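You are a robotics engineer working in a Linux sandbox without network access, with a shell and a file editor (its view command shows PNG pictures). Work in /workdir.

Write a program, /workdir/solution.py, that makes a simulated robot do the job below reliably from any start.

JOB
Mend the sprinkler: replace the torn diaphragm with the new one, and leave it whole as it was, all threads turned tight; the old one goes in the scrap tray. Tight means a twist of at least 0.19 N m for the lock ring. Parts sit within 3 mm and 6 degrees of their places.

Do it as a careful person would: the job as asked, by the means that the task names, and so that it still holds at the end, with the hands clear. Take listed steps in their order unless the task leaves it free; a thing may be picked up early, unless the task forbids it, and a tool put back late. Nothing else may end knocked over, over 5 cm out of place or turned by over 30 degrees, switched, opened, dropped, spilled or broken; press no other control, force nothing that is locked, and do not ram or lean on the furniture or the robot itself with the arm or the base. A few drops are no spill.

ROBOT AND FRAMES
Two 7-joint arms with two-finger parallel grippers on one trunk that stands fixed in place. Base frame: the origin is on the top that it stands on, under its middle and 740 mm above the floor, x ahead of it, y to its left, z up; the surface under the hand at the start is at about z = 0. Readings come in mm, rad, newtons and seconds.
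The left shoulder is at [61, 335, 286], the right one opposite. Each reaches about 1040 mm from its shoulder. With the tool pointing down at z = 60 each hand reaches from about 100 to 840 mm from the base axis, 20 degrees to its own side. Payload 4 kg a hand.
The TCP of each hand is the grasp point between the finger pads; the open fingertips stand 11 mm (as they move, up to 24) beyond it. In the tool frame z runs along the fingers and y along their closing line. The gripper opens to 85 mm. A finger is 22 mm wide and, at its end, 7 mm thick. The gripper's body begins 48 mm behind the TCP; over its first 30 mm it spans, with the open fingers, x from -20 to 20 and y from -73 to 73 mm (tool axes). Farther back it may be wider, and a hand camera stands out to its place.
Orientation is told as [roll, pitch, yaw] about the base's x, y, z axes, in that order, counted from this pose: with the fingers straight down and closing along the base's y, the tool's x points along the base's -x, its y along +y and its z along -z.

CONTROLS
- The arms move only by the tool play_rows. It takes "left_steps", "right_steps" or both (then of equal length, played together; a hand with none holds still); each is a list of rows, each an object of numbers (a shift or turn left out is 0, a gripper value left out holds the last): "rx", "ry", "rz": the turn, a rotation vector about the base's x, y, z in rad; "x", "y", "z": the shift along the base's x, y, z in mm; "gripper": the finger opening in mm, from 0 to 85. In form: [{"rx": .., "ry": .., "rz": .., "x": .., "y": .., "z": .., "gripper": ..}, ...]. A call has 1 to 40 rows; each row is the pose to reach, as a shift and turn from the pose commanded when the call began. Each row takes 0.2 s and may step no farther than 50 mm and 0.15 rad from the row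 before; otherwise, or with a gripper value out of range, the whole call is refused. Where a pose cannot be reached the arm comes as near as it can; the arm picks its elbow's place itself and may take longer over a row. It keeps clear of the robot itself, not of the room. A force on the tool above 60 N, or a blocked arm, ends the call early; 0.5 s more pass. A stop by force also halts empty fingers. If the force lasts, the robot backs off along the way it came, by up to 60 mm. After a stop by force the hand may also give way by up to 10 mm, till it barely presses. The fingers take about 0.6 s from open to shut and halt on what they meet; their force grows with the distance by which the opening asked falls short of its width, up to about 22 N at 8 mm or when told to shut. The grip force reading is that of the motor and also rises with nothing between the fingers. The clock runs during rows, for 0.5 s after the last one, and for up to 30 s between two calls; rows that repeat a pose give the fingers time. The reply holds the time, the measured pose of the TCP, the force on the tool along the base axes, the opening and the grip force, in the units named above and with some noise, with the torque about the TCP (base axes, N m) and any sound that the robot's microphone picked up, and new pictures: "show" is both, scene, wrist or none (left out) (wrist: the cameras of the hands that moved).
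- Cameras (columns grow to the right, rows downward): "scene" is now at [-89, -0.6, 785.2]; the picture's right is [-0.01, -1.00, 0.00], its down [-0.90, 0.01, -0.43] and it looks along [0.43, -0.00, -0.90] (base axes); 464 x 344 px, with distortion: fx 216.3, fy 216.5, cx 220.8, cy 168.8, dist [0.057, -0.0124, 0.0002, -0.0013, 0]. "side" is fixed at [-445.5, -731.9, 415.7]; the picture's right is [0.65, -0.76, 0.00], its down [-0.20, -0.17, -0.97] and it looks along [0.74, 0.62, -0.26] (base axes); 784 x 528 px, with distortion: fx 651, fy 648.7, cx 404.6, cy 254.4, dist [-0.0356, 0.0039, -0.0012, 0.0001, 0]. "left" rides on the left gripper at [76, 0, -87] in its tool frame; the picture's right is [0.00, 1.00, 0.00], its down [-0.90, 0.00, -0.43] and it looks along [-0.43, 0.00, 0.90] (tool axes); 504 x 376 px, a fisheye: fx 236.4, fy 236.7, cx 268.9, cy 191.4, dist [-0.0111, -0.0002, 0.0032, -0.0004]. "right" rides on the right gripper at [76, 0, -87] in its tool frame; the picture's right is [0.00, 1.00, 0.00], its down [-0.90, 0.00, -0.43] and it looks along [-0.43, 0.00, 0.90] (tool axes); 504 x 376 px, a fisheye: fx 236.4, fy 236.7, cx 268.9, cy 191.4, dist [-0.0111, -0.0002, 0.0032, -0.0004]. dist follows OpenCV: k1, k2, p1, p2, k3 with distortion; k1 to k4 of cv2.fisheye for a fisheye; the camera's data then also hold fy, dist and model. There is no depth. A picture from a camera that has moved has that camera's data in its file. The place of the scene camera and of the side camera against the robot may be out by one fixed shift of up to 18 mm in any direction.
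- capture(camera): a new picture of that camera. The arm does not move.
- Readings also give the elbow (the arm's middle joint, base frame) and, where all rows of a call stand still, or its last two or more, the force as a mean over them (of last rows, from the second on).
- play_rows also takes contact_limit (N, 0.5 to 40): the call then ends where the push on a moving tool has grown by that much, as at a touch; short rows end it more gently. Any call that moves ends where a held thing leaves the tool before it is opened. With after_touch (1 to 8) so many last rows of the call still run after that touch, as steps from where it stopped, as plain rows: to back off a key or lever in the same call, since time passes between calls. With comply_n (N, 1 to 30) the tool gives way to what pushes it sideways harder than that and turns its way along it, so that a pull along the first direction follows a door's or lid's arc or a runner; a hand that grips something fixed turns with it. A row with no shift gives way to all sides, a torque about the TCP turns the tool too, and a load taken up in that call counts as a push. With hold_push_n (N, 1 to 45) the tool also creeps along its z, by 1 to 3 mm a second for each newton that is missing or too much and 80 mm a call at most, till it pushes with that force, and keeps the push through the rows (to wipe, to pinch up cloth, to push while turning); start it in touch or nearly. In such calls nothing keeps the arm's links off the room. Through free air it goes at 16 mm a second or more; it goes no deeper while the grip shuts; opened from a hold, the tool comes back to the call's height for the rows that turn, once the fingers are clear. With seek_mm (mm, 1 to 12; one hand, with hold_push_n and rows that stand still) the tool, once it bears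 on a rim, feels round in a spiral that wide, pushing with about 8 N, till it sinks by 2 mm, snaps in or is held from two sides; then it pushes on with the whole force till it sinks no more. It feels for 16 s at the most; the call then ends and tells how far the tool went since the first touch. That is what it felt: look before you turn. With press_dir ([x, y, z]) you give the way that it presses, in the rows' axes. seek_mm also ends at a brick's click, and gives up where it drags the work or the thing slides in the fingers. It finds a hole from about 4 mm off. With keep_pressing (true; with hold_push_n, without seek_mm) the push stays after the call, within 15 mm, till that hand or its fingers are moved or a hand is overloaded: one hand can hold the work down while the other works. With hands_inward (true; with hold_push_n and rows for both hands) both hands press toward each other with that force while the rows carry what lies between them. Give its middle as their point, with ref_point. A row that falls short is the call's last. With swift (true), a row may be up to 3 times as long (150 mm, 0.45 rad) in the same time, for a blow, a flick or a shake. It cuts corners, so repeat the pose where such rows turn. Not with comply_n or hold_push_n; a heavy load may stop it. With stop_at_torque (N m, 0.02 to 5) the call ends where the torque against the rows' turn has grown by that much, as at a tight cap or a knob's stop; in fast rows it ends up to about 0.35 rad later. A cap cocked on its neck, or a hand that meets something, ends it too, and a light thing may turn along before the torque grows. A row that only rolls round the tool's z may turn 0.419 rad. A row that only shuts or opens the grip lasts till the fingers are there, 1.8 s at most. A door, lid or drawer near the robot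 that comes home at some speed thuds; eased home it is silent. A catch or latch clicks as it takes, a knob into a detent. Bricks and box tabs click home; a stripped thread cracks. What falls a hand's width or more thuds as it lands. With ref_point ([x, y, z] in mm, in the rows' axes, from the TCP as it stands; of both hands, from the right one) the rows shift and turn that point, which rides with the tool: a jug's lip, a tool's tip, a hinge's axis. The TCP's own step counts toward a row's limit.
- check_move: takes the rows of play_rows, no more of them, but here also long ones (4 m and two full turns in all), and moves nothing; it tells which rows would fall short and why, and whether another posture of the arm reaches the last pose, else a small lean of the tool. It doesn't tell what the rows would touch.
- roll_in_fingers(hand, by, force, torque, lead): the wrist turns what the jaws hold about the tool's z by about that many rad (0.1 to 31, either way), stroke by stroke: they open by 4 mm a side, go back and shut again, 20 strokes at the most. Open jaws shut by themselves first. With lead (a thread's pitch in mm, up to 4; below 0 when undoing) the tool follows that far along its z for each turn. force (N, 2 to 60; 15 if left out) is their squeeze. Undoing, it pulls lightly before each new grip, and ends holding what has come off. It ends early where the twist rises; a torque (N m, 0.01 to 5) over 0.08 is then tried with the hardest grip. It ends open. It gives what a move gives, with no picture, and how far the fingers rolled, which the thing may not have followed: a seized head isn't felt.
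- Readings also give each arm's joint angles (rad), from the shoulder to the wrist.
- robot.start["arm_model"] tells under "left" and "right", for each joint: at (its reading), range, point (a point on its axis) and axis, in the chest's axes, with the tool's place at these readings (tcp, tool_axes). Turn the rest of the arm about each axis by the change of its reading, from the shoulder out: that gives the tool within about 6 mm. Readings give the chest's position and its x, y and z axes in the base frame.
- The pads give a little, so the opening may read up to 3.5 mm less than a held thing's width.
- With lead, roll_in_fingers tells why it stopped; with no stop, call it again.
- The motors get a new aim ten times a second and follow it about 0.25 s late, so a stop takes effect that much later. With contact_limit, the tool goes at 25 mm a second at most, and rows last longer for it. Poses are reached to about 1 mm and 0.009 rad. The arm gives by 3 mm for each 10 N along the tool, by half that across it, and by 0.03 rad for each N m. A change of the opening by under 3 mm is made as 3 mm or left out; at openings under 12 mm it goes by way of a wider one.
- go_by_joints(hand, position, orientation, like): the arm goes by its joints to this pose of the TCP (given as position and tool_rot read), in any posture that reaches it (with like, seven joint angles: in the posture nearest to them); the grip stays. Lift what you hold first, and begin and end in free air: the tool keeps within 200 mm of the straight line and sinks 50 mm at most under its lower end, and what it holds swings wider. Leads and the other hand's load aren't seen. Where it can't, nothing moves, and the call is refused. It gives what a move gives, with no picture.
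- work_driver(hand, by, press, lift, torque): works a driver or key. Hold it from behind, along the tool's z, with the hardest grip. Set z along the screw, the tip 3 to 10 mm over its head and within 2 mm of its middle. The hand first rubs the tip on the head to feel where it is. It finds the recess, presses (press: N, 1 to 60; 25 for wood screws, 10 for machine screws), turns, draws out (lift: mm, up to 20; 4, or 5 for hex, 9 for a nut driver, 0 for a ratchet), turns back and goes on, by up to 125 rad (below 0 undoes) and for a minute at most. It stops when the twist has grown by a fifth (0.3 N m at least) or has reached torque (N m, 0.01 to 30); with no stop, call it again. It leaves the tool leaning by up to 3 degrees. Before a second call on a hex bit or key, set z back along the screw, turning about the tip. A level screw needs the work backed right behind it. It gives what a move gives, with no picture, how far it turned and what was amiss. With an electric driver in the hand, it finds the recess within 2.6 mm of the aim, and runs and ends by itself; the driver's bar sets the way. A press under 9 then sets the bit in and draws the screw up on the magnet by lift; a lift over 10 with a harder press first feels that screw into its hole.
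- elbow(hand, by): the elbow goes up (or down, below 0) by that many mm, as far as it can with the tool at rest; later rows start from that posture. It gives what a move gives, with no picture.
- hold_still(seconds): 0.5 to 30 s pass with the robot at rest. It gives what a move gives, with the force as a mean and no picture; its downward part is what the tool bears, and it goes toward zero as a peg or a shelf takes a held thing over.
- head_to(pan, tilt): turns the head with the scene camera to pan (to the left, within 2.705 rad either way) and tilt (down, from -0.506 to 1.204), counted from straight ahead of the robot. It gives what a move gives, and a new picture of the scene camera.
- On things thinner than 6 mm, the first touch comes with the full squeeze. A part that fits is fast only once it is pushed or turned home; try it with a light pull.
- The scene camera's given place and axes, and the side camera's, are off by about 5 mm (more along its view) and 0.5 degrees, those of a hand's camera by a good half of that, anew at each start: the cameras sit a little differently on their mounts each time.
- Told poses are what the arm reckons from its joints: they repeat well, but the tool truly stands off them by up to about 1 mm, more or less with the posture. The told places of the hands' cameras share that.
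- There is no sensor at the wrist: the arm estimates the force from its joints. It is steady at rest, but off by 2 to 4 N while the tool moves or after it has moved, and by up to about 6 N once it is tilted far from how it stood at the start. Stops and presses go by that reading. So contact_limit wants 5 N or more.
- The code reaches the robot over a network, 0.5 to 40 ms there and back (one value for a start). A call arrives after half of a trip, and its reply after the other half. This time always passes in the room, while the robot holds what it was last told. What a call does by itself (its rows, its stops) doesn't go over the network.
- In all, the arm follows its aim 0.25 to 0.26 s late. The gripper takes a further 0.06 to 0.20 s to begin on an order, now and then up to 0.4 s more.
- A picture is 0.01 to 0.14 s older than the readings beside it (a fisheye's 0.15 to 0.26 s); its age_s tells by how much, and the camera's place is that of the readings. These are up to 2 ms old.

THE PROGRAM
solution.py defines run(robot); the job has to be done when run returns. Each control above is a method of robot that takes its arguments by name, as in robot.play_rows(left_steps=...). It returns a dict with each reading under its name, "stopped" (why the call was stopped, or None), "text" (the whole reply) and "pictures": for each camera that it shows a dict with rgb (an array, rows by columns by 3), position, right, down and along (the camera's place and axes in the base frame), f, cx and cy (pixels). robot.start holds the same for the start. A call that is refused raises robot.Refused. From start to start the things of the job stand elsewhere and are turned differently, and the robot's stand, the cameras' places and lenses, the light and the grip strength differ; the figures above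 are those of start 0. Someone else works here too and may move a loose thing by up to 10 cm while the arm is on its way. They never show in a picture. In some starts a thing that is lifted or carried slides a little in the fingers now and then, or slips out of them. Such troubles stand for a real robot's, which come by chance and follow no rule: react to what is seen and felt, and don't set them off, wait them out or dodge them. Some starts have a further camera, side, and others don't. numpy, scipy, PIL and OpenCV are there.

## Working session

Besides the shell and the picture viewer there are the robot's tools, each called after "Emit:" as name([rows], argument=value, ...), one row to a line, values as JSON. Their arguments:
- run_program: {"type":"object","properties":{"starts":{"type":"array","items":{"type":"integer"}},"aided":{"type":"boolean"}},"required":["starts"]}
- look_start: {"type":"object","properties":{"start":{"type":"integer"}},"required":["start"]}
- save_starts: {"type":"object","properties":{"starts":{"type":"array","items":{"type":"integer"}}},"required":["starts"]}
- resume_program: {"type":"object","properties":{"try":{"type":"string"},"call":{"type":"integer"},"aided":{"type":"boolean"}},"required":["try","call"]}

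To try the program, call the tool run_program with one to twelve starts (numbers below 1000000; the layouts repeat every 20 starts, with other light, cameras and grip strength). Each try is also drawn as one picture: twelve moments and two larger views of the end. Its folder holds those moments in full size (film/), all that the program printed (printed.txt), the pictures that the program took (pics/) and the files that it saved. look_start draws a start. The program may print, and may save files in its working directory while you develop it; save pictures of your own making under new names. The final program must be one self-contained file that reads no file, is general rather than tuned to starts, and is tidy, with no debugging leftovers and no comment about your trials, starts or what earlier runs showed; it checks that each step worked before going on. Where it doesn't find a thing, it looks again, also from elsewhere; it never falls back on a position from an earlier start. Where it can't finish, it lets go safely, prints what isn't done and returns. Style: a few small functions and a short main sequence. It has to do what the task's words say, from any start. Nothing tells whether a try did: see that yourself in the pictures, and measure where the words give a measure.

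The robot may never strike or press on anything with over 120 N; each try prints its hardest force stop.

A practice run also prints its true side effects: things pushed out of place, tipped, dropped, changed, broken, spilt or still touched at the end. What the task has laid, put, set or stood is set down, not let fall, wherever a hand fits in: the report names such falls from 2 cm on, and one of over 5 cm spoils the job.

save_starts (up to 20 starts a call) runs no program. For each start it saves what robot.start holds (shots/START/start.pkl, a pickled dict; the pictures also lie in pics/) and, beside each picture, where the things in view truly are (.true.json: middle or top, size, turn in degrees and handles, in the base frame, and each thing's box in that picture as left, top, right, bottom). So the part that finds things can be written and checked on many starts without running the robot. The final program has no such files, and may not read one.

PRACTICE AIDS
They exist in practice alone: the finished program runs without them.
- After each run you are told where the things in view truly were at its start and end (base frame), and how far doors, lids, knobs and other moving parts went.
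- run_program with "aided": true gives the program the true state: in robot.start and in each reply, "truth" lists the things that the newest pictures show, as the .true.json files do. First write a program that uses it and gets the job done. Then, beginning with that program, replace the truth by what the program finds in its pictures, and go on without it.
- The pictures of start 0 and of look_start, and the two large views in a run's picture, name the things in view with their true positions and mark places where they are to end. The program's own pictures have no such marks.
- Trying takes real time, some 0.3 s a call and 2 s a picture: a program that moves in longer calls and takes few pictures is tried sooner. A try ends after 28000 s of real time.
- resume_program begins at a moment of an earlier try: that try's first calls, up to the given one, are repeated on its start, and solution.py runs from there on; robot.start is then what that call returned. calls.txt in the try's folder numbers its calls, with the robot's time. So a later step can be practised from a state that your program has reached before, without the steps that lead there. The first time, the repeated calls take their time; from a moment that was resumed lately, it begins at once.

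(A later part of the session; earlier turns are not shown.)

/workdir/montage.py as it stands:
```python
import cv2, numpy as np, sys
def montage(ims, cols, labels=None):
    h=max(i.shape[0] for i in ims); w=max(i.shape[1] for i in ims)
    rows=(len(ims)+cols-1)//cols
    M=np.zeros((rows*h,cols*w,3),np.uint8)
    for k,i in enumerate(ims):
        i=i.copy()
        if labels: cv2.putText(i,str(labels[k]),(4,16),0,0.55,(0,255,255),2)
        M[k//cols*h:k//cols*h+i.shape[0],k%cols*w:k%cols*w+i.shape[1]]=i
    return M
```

View /workdir/v/a.png

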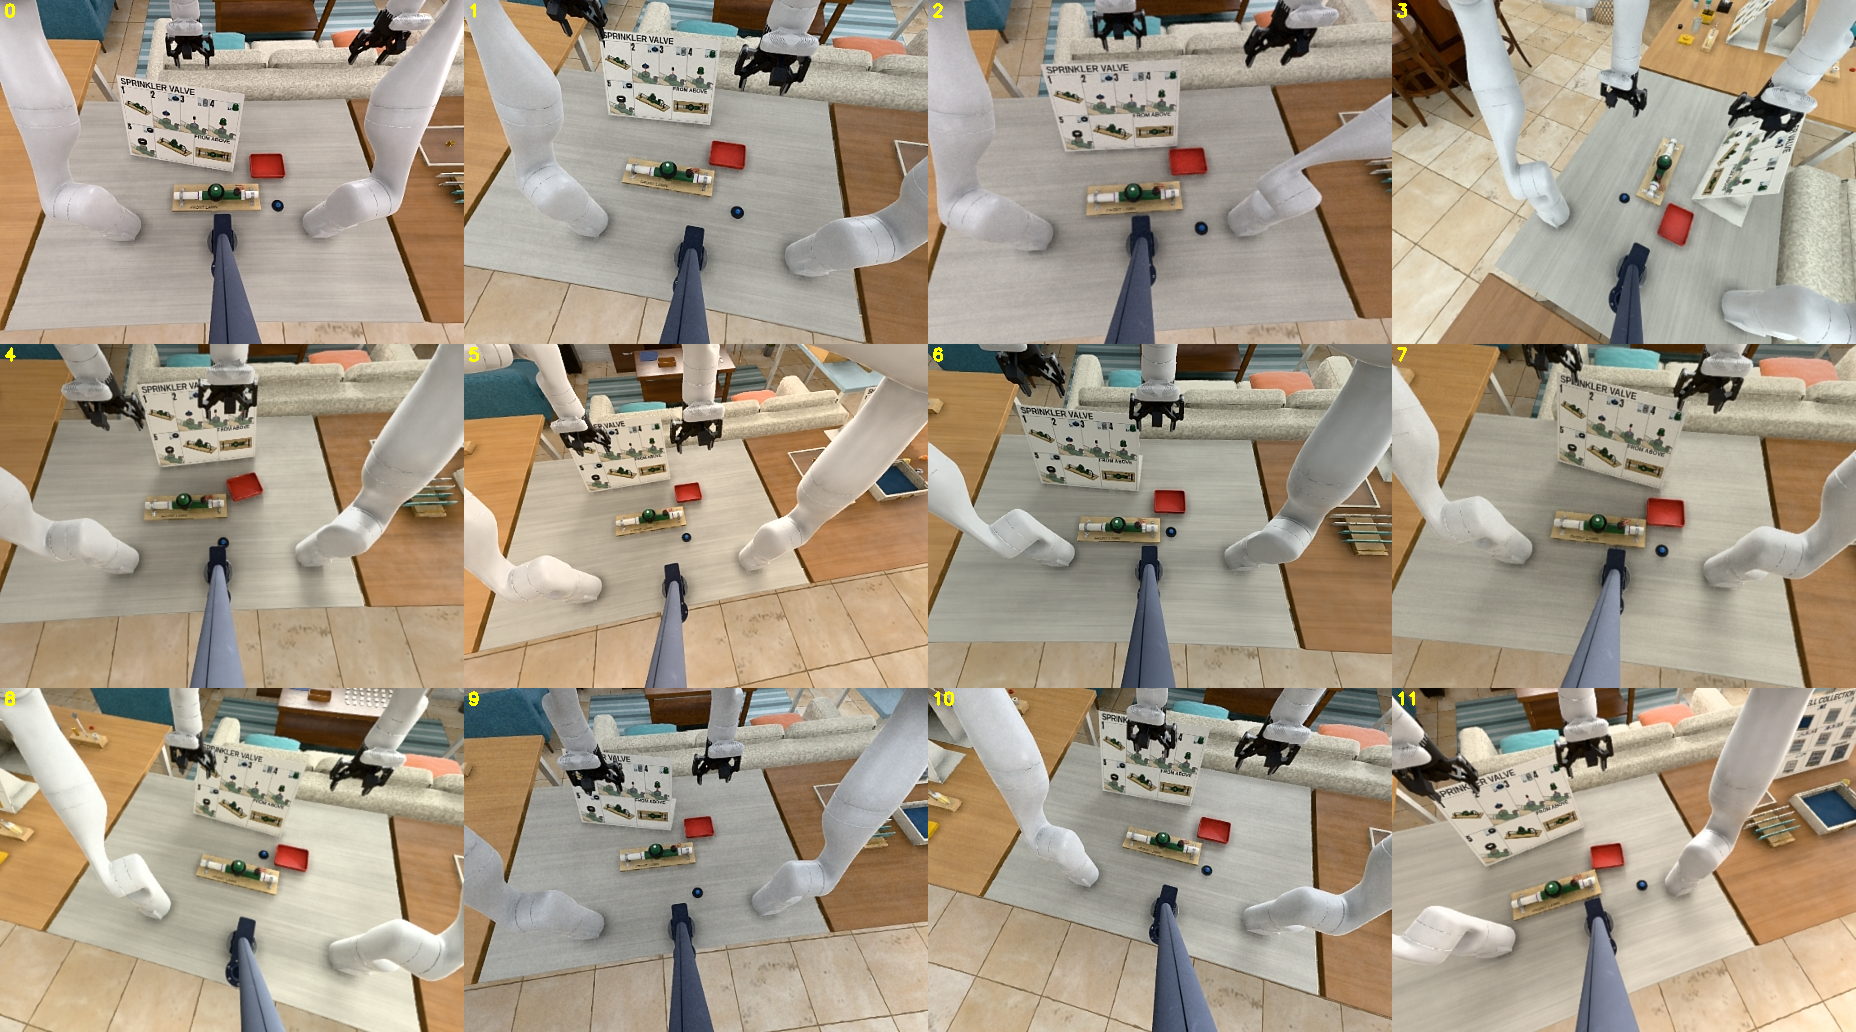

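View /workdir/v/b.png

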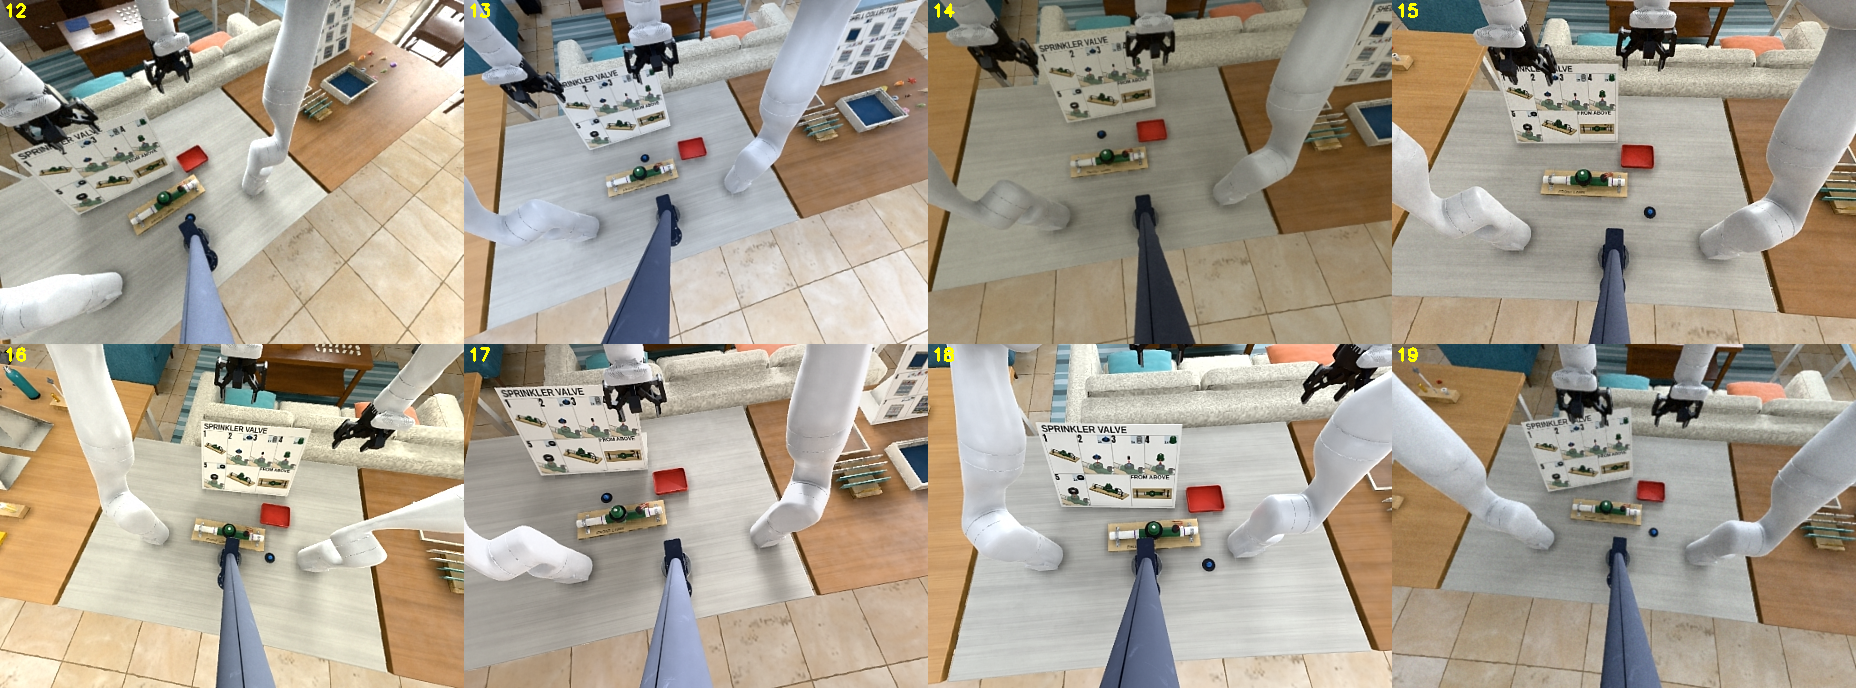

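```bash
cd /workdir; cat > lib0.py <<'E'
import numpy as np, cv2, pickle
from scipy.spatial.transform import Rotation as Rot
R0 = np.diag([-1.0, 1.0, -1.0])
def ori(roll=0, pitch=0, yaw=0):
    return Rot.from_euler('xyz', [roll, pitch, yaw]).as_matrix() @ R0
def rpy(R):
    return Rot.from_matrix(R @ R0).as_euler('xyz')
class Hand:
    def __init__(s, robot, name, st):
        s.robot, s.name, s.st = robot, name, st
    def upd(s, r):
        s.st.update({k: v for k, v in r.items()})
        return r
    @property
    def p(s): return np.array(s.st[s.name + '_position'], float)
    @property
    def R(s): return ori(*s.st[s.name + '_tool_rot'])
    @property
    def w(s): return s.st[s.name + '_width']
    @property
    def f(s): return np.array(s.st[s.name + '_contact_force'], float)
    @property
    def q(s): return np.array(s.st[s.name + '_joint angles'], float)
    def rows(s, rows, **kw):
        return s.upd(s.robot.play_rows(**{s.name + '_steps': rows}, **kw))
    def plan(s, p=None, R=None, step=45, turn=0.14, grip=None):
        d = np.zeros(3) if p is None else np.asarray(p, float) - s.p
        w = np.zeros(3) if R is None else Rot.from_matrix(R @ s.R.T).as_rotvec()
        n = int(max(1, np.ceil(np.linalg.norm(d) / step), np.ceil(np.linalg.norm(w) / turn)))
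        rows = [dict(zip(('x', 'y', 'z', 'rx', 'ry', 'rz'), map(float, np.r_[d, w] * (k + 1) / n))) for k in range(n)]
        if grip is not None:
            for r in rows: r['gripper'] = grip
        return rows
    def move(s, p=None, R=None, step=45, turn=0.14, grip=None, **kw):
        r = s.rows(s.plan(p, R, step, turn, grip), **kw)
        if r['stopped']: print('STOP', r['stopped'])
        return r
    def grip(s, g, n=3):
        return s.rows([{'gripper': g}] * n)
    def look(s):
        r = s.robot.capture(camera=s.name)
        return r['pictures'][s.name]
    def say(s, tag=''):
        print(tag, s.name, 'p', s.p, 'rot', s.st[s.name + '_tool_rot'], 'w', s.w, 'f', s.f, 'tq', s.st[s.name + '_torque'], 'gf', s.st[s.name + '_gripper_force'], 'q', s.q)
CAM = np.array([76, 0, -87.0])
def tcp_for_cam(c, R): return np.asarray(c, float) - R @ CAM
E
cat > e1.py <<'E'
def run(robot):
    st = dict(robot.start)
    L, Rh = Hand(robot, 'left', st), Hand(robot, 'right', st)
    # leaflet
    R = ori(0, -0.72, 0)
    L.move([380, 216, 330], ori())
    for c in ([350, 216, 235], [405, 330, 255], [410, 216, 255], [415, 110, 255], [365, 330, 160], [370, 216, 160], [375, 110, 160]):
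        L.move(tcp_for_cam(c, R), R); L.say()
        L.look()
    L.move([380, 350, 330], ori())
    H = Rh
    for p, R in (([260, 120, 200], ori()), ([260, 120, 130], ori()), ([230, 120, 140], ori(0,-0.5,0)), ([171,-133,150], ori()), ([171,-133,50], ori()), ([171,-133,50], ori(0,-0.5,0))):
        r = H.move(p, R); H.say(); H.look()
    print(r['text'])
E
cat lib0.py e1.py > solution.py
```

```text
(no output)
```

Emit:
run_program(starts=[1], aided=true)

```text
start 1: the program ran to its end; ended at 32 s after 28 calls; force stops 0; side effects: none; picture: runs/002_start1/film.png
truly, at the start (base frame, mm): diaphragm middle [171.0, -133.0, 11.0], turned -86.0 degrees; valve bonnet middle [260.0, 120.0, 80.0], turned -90.0 degrees; lock ring middle [260.0, 120.0, 60.0], turned -90.0 degrees; valve scrap top [385.0, -80.0, 4.0], turned -90.0 degrees; leaflet middle [604.0, 216.0, 133.0], turned -87.0 degrees; scrap tray middle [385.0, -80.0, 11.0], turned -90.0 degrees
truly, at the end (base frame, mm): diaphragm middle [171.0, -133.0, 11.0], turned -86.0 degrees; valve bonnet middle [260.0, 120.0, 80.0], turned -90.0 degrees; lock ring middle [260.0, 120.0, 60.0], turned -90.0 degrees; valve scrap top [385.0, -80.0, 4.0], turned -90.0 degrees; scrap tray middle [385.0, -80.0, 11.0], turned -90.0 degrees; leaflet middle [604.0, 216.0, 133.0], turned -87.0 degrees
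 0.22, -0.08] gf 0.1 q [ 1.648  0.634  1.443  2.077 -0.979  0.4   -2.793]
 left p [485.1 312.8 153.1] rot [-0.005, -0.717, 0.002] w 85.1 f [ 2.1  1.1 -2.3] tq [-0.15, -0.07, -0.25] gf 0.1 q [ 0.044  0.312 -0.03   2.529 -0.124 -0.419 -3.077]
 left p [484.1 216.1 144.7] rot [-0.004, -0.717, 0.002] w 85.1 f [ 2.3  2.4 -0.4] tq [-0.27, 0.25, -0.21] gf 0.0 q [ 0.527  0.372  0.075  2.466 -0.674 -0.443 -2.892]
 left p [489.3 111.1 144.2] rot [0.005, -0.724, -0.005] w 85.1 f [ 1.9  2.3 -1.3] tq [-0.25, 0.13, -0.26] gf 0.1 q [ 0.925  0.459  0.201  2.271 -1.26  -0.414 -2.562]
 right p [260.8 119.6 200.9] rot [0.002, 0.0, 0.0] w 85.1 f [-0.7  0.2  0.2] tq [-0.14, -0.25, 0.09] gf 0.1 q [ 0.867  0.571 -0.456  1.494  0.265  1.136  1.77 ]
 right p [259.1 120.3 129.6] rot [0.0, 0.0, 0.0] w 85.1 f [-0.5 -0.7  0.4] tq [0.15, -0.2, 0.05] gf 0.1 q [ 0.899  0.658 -0.407  1.597  0.302  0.949  1.737]
 right p [229.8 120.6 139.3] rot [-0.003, -0.499, 0.0] w 85.1 f [-0.7 -1.   0.7] tq [0.09, -0.08, 0.24] gf 0.0 q [ 1.44   0.593 -0.12   1.778  0.745  0.915  1.091]
 right p [ 170.9 -134.   151.1] rot [0.007, -0.005, -0.003] w 85.1 f [-0.3 -0.9 -0.4] tq [0.12, -0.15, 0.04] gf 0.1 q [ 0.586  0.084 -0.49   2.391  0.066  0.667  2.011]
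 right p [ 171.  -132.2   49.4] rot [-0.004, 0.003, 0.002] w 85.1 f [-0.3 -0.8 -0.1] tq [0.12, -0.05, 0.2] gf 0.1 q [ 0.82   0.45  -0.297  2.532  0.616  0.218  1.449]
 right p [ 171.6 -132.8   49.7] rot [-0.01, -0.007, 0.002] w 85.1 f [ 0.1 -0.4  0. ] tq [0.07, -0.01, 0.15] gf 0.0 q [ 0.71   0.478 -0.461  2.529  0.878  0.283  1.157]
time: 31.9
left_position: [379.7, 350.0, 330.3]
left_tool_rot: [0.004, -0.003, 0.0]
left_contact_force: [1.2, 1.1, 0.2]
left_torque: [-0.13, 0.26, -0.04]
left_width: 85.1
left_gripper_force: 0.0
left_joint angles: [-1.03, 0.101, -1.051, 1.731, -3.047, -1.356, -0.038]
left_elbow: [72.1, 366.0, 705.0]
right_position: [171.6, -132.8, 49.7]
right_tool_rot: [-0.01, -0.007, 0.002]
right_contact_force: [0.1, -0.4, 0.0]
right_torque: [0.07, -0.01, 0.15]
right_width: 85.1
right_gripper_force: 0.0
right_joint angles: [0.71, 0.478, -0.461, 2.529, 0.878, 0.283, 1.157]
right_elbow: [209.0, -210.1, 660.9]
right hand out of reach, approached as far as the arm can: row 1 (row 1: joint 4 at its end (1 is at the shoulder); short by 0.0 mm and 0.122 rad)
right joints allow a turn about the tool's z of: [4.712, -2.443]
chest position: [-0.1, 0.1, 285.8]
chest axes: [[1.0, 0.0, 0.0], [0.0, 1.0, 0.0], [0.0, 0.0, 1.0]]
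head pan, tilt: [0.166, 1.082]
```

```bash
cd /workdir; ls runs/002_start1 runs/002_start1/pics; cat runs/002_start1/printed.txt | head; cat runs/002_start1/calls.txt | head -20; python3 -c "
from montage import *
import glob
fs=sorted(glob.glob('runs/002_start1/pics/*left.png'))
print(fs)
ims=[cv2.resize(cv2.imread(f)[::-1,::-1],None,fx=2,fy=2,interpolation=cv2.INTER_CUBIC) for f in fs[-7:]]
cv2.imwrite('v/a.png',montage(ims[:4],2))
cv2.imwrite('v/b.png',montage(ims[4:],2))
fs=sorted(glob.glob('runs/002_start1/pics/*right.png'))
ims=[cv2.imread(f) for f in fs[-6:]]
cv2.imwrite('v/c.png',montage(ims,3))
"
```

```text
runs/002_start1:
calls.txt
film
film.png
pics
printed.txt
solution.py

runs/002_start1/pics:
000_left.json
000_left.png
000_right.json
000_right.png
000_scene.json
000_scene.png
000_side.json
000_side.png
003_left.json
003_left.png
006_left.json
006_left.png
008_left.json
008_left.png
010_left.json
010_left.png
013_left.json
013_left.png
015_left.json
015_left.png
017_left.json
017_left.png
021_right.json
021_right.png
023_right.json
023_right.png
026_right.json
026_right.png
028_right.json
028_right.png
030_right.json
030_right.png
032_right.json
032_right.png
 left p [464.1 217.3 219. ] rot [0.003, -0.714, -0.002] w 85.1 f [ 1.8  2.4 -1.8] tq [-0.33, 0.14, -0.25] gf 0.1 q [ 1.682  0.239  1.4    2.426 -1.065 -0.007 -2.447]
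 left p [520.  328.9 240.5] rot [0.003, -0.724, -0.005] w 85.1 f [ 1.   1.  -1.6] tq [-0.23, -0.03, -0.25] gf 0.1 q [ 0.112  0.099  0.122  2.304 -0.801  0.021 -2.337]
 left p [523.6 216.4 238.4] rot [0.004, -0.722, 0.0] w 85.1 f [ 2.   2.1 -1.1] tq [-0.35, 0.23, -0.2] gf 0.1 q [ 1.407  0.297  1.227  2.255 -0.817  0.112 -2.656]
 left p [529.9 110.7 240.3] rot [-0.003, -0.715, 0.002] w 85.1 f [ 2.7  0.4 -1.8] tq [-0.12, 0.22, -0.08] gf 0.1 q [ 1.648  0.634  1.443  2.077 -0.979  0.4   -2.793]
 left p [485.1 312.8 153.1] rot [-0.005, -0.717, 0.002] w 85.1 f [ 2.1  1.1 -2.3] tq [-0.15, -0.07, -0.25] gf 0.1 q [ 0.044  0.312 -0.03   2.529 -0.124 -0.419 -3.077]
 left p [484.1 216.1 144.7] rot [-0.004, -0.717, 0.002] w 85.1 f [ 2.3  2.4 -0.4] tq [-0.27, 0.25, -0.21] gf 0.0 q [ 0.527  0.372  0.075  2.466 -0.674 -0.443 -2.892]
 left p [489.3 111.1 144.2] rot [0.005, -0.724, -0.005] w 85.1 f [ 1.9  2.3 -1.3] tq [-0.25, 0.13, -0.26] gf 0.1 q [ 0.925  0.459  0.201  2.271 -1.26  -0.414 -2.562]
 right p [260.8 119.6 200.9] rot [0.002, 0.0, 0.0] w 85.1 f [-0.7  0.2  0.2] tq [-0.14, -0.25, 0.09] gf 0.1 q [ 0.867  0.571 -0.456  1.494  0.265  1.136  1.77 ]
 right p [259.1 120.3 129.6] rot [0.0, 0.0, 0.0] w 85.1 f [-0.5 -0.7  0.4] tq [0.15, -0.2, 0.05] gf 0.1 q [ 0.899  0.658 -0.407  1.597  0.302  0.949  1.737]
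 right p [229.8 120.6 139.3] rot [-0.003, -0.499, 0.0] w 85.1 f [-0.7 -1.   0.7] tq [0.09, -0.08, 0.24] gf 0.0 q [ 1.44   0.593 -0.12   1.778  0.745  0.915  1.091]
1 1.8 s play_rows
2 4.0 s play_rows
3 4.1 s capture
4 6.3 s play_rows
5 6.3 s capture
6 8.3 s play_rows
7 8.3 s capture
8 10.2 s play_rows
9 10.2 s capture
10 13.7 s play_rows
11 13.7 s capture
12 14.9 s play_rows
13 15.0 s capture
14 16.8 s play_rows
15 16.9 s capture
16 21.6 s play_rows
17 24.2 s play_rows
18 24.2 s capture
19 25.9 s play_rows
20 25.9 s capture
['runs/002_start1/pics/000_left.png', 'runs/002_start1/pics/003_left.png', 'runs/002_start1/pics/006_left.png', 'runs/002_start1/pics/008_left.png', 'runs/002_start1/pics/010_left.png', 'runs/002_start1/pics/013_left.png', 'runs/002_start1/pics/015_left.png', 'runs/002_start1/pics/017_left.png']
```

View /workdir/v/a.png

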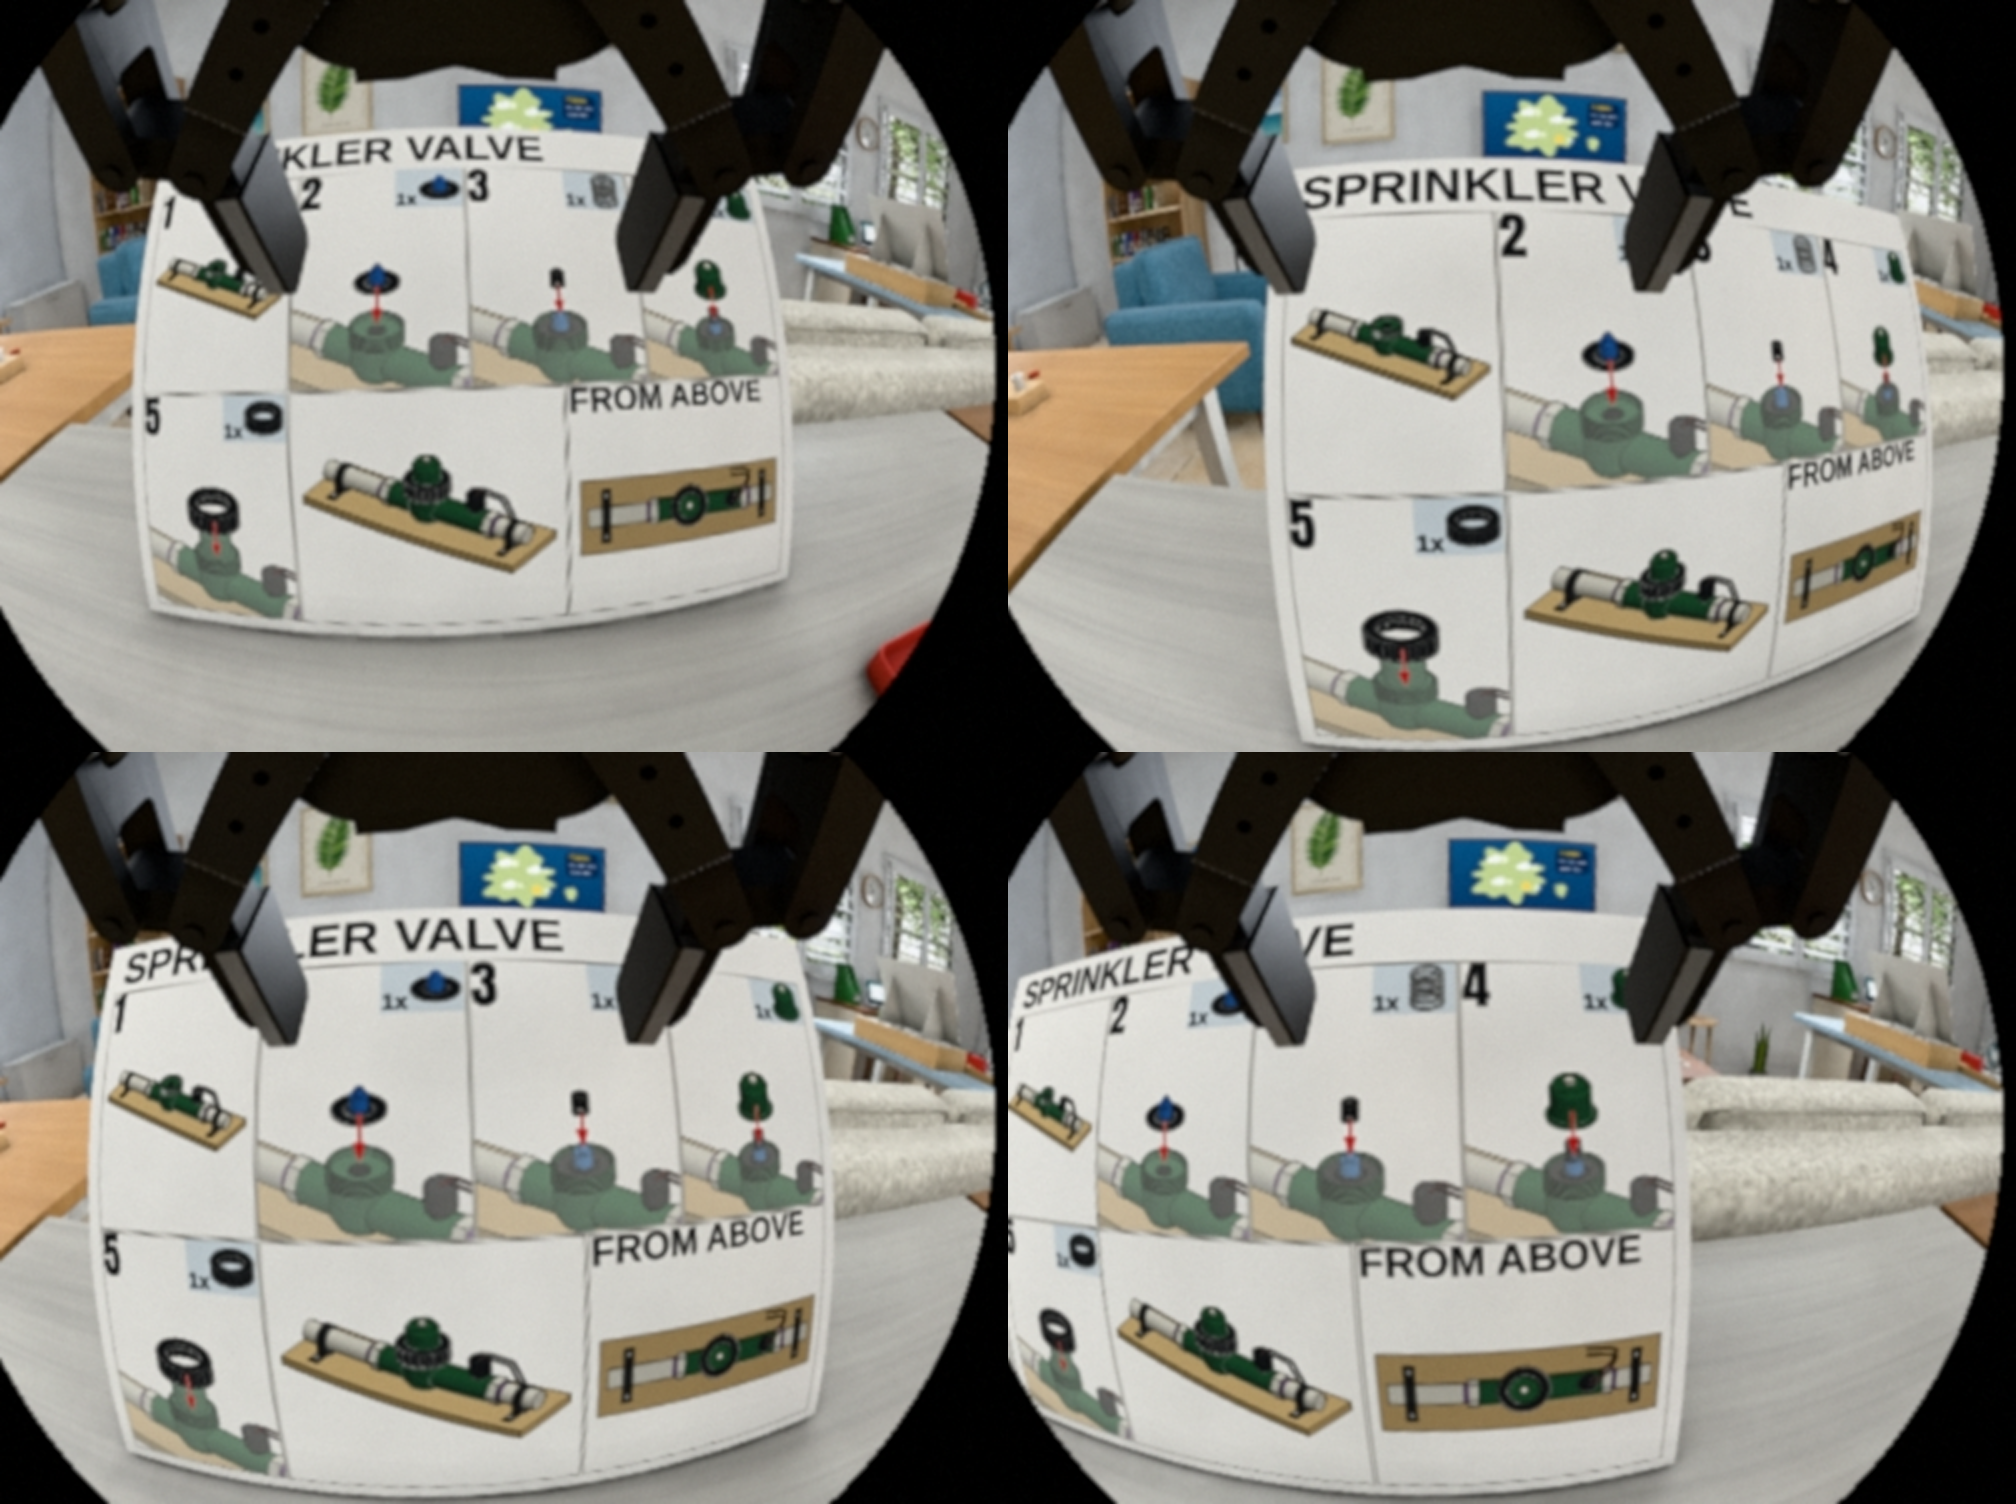

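View /workdir/v/b.png

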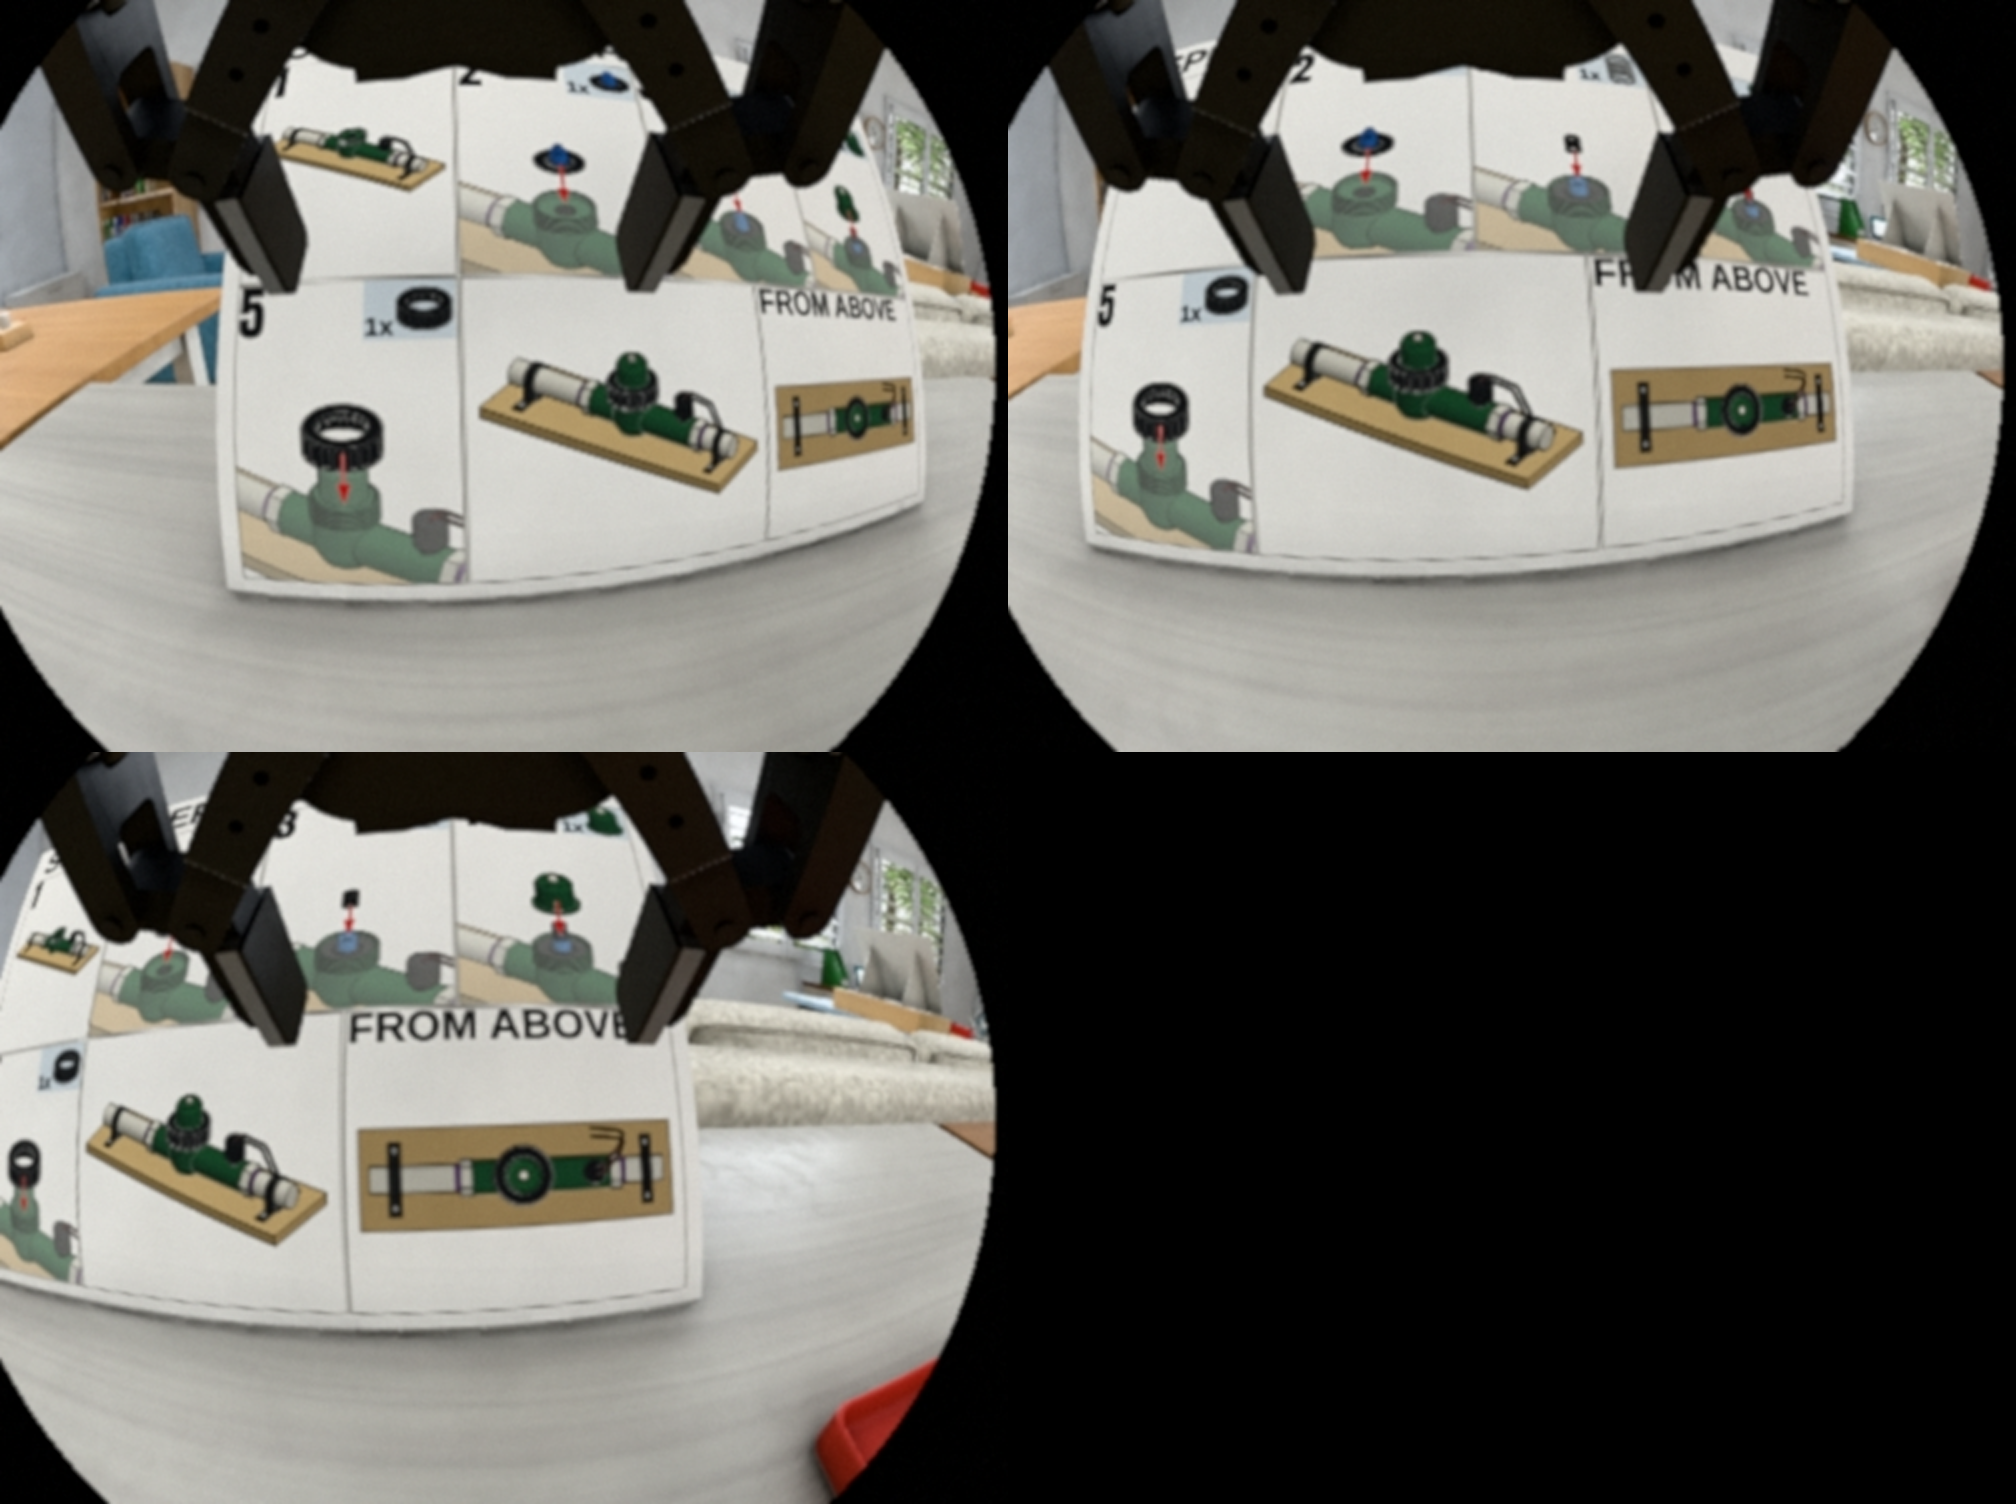

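View /workdir/v/c.png

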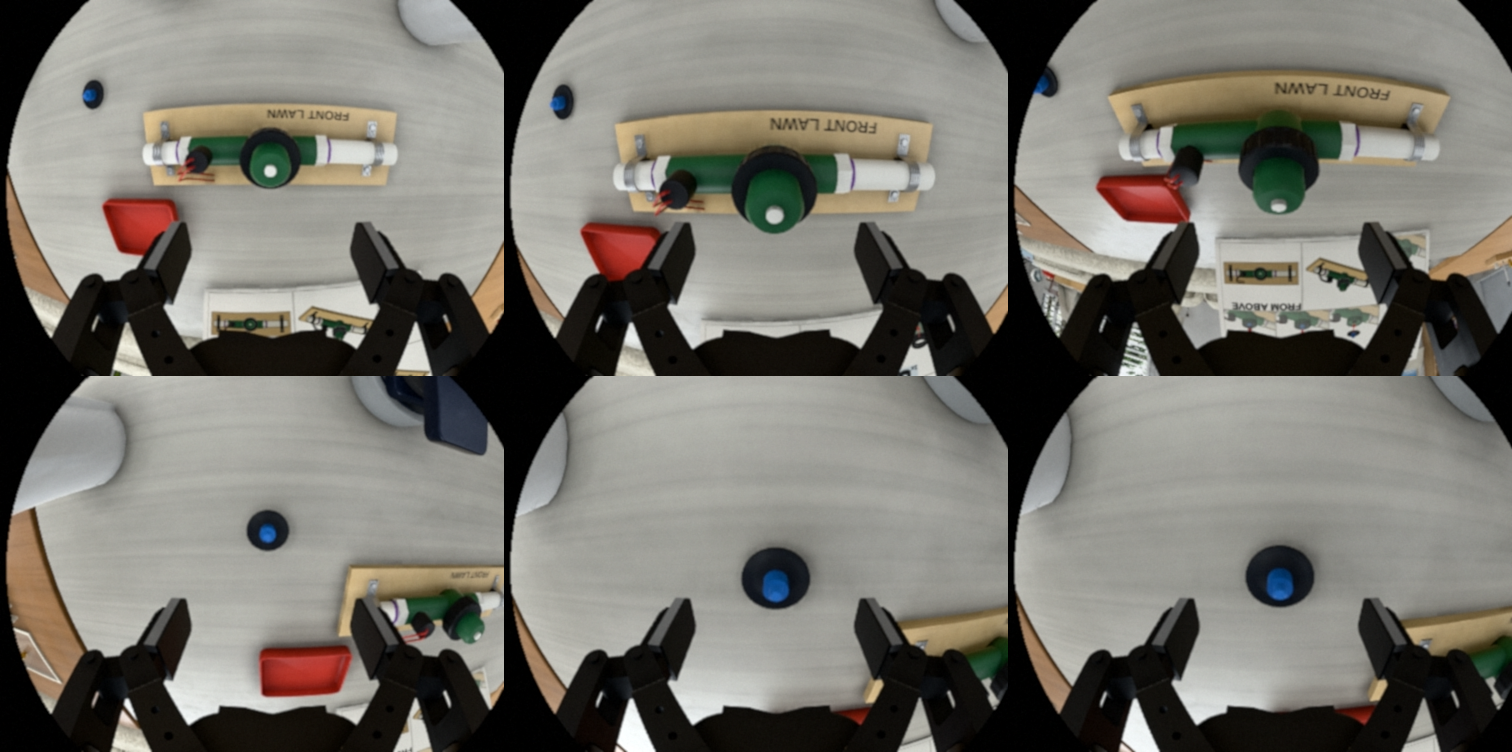

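```bash
cd /workdir; cat > e2.py <<'E'
def truth(r):
    for t in r.get('truth', []) if isinstance(r.get('truth'), list) else r.get('truth', {}).get('things', []):
        if t['name'] not in ('leaflet', 'valve scrap', 'scrap tray'): print('    ', {k: v for k, v in t.items() if k != 'box'})
def run(robot):
    st = dict(robot.start)
    L, H = Hand(robot, 'left', st), Hand(robot, 'right', st)
    # left hand as side viewer
    H.move([260, 120, 200], ori())
    H.move([260, 120, 100], ori())
    H.move([260, 120, 72], ori()); H.say()
    r = robot.capture(camera='right'); truth(r)
    r = H.grip(50); H.say()
    r = robot.capture(camera='right'); truth(r)
    for k in range(4):
        r = H.upd(robot.roll_in_fingers(hand='right', by=-3.14, force=30, lead=-3.0, torque=1.0))
        print(r['text']); print({k: v for k, v in r.items() if k not in robot.start})
        r = robot.capture(camera='right'); truth(r)
        if H.w < 62: break
E
cat lib0.py e2.py > solution.py
```

```text
(no output)
```

Emit:
run_program(starts=[1], aided=true)

```text
start 1: the program ran to its end; ended at 91 s after 14 calls; force stops 0; side effects: none; picture: runs/003_start1/film.png
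truly, at the start (base frame, mm): diaphragm middle [171.0, -133.0, 11.0], turned -86.0 degrees; valve bonnet middle [260.0, 120.0, 80.0], turned -90.0 degrees; lock ring middle [260.0, 120.0, 60.0], turned -90.0 degrees; valve scrap top [385.0, -80.0, 4.0], turned -90.0 degrees; leaflet middle [604.0, 216.0, 133.0], turned -87.0 degrees; scrap tray middle [385.0, -80.0, 11.0], turned -90.0 degrees
truly, at the end (base frame, mm): diaphragm middle [171.0, -133.0, 11.0], turned -86.0 degrees; valve bonnet middle [260.0, 120.0, 80.0], turned -90.0 degrees; lock ring middle [260.0, 120.0, 66.0], turned -91.0 degrees; valve scrap top [385.0, -80.0, 4.0], turned -90.0 degrees; scrap tray middle [385.0, -80.0, 11.0], turned -90.0 degrees; leaflet middle [604.0, 216.0, 133.0], turned -87.0 degrees
 1.014, 1.377, -0.337, 1.548, -2.684]
left_elbow: [208.9, 252.9, 671.9]
right_position: [259.9, 120.2, 78.2]
right_tool_rot: [-0.012, 0.006, -0.005]
right_contact_force: [-0.1, 0.3, -0.3]
right_mean force: [-0.14, 0.3, -0.33]
right_torque: [0.01, -0.15, 0.09]
right_width: 73.9
right_gripper_force: 0.1
right_joint angles: [0.796, 0.794, -0.592, 1.627, 0.529, 0.901, 1.546]
right_elbow: [273.0, -121.9, 583.1]
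chest position: [-0.1, 0.1, 285.8]
chest axes: [[1.0, 0.0, 0.0], [0.0, 1.0, 0.0], [0.0, 0.0, 1.0]]
head pan, tilt: [0.166, 1.082]
fingers rolled: -3.142
strokes: 3
{'left_mean force': [-0.04, 0.03, -0.17], 'right_mean force': [-0.14, 0.3, -0.33], 'fingers rolled': -3.142, 'strokes': 3}
     {'name': 'diaphragm', 'centre': [171.0, -133.0, 11.0], 'size': [44.0, 44.0, 22.0], 'yaw': -86.0, 'tilt': 0, 'foot_top_z': [0.0, 22.0]}
     {'name': 'valve bonnet', 'centre': [260.0, 120.0, 80.0], 'size': [44.0, 44.0, 37.0], 'yaw': -90.0, 'tilt': 0, 'foot_top_z': [61.0, 98.0]}
     {'name': 'lock ring', 'centre': [260.0, 120.0, 65.0], 'size': [60.0, 60.0, 20.0], 'yaw': 89.0, 'tilt': 0, 'foot_top_z': [55.0, 75.0]}
time: 90.5
left_position: [493.9, 385.7, 353.1]
left_tool_rot: [-0.002, 0.0, 0.0]
left_contact_force: [-0.2, 0.0, 0.0]
left_mean force: [-0.06, 0.04, -0.1]
left_torque: [0.01, -0.07, -0.01]
left_width: 85.1
left_gripper_force: 0.2
left_joint angles: [0.527, 0.396, 1.014, 1.377, -0.337, 1.548, -2.684]
left_elbow: [208.9, 252.9, 671.9]
right_position: [260.2, 120.5, 79.9]
right_tool_rot: [-0.016, 0.004, -0.005]
right_contact_force: [0.0, -0.6, 0.3]
right_mean force: [-0.04, -0.56, 0.27]
right_torque: [0.1, -0.05, 0.18]
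right_width: 73.9
right_gripper_force: 0.1
right_joint angles: [0.778, 0.803, -0.625, 1.62, 0.56, 0.922, 1.522]
right_elbow: [278.1, -123.9, 581.0]
chest position: [-0.1, 0.1, 285.8]
chest axes: [[1.0, 0.0, 0.0], [0.0, 1.0, 0.0], [0.0, 0.0, 1.0]]
head pan, tilt: [0.166, 1.082]
fingers rolled: -3.142
strokes: 3
{'left_mean force': [-0.06, 0.04, -0.1], 'right_mean force': [-0.04, -0.56, 0.27], 'fingers rolled': -3.142, 'strokes': 3}
     {'name': 'diaphragm', 'centre': [171.0, -133.0, 11.0], 'size': [44.0, 44.0, 22.0], 'yaw': -86.0, 'tilt': 0, 'foot_top_z': [0.0, 22.0]}
     {'name': 'valve bonnet', 'centre': [260.0, 120.0, 80.0], 'size': [44.0, 44.0, 37.0], 'yaw': -90.0, 'tilt': 0, 'foot_top_z': [61.0, 98.0]}
     {'name': 'lock ring', 'centre': [260.0, 120.0, 66.0], 'size': [60.0, 60.0, 20.0], 'yaw': -91.0, 'tilt': 0, 'foot_top_z': [56.0, 76.0]}
```

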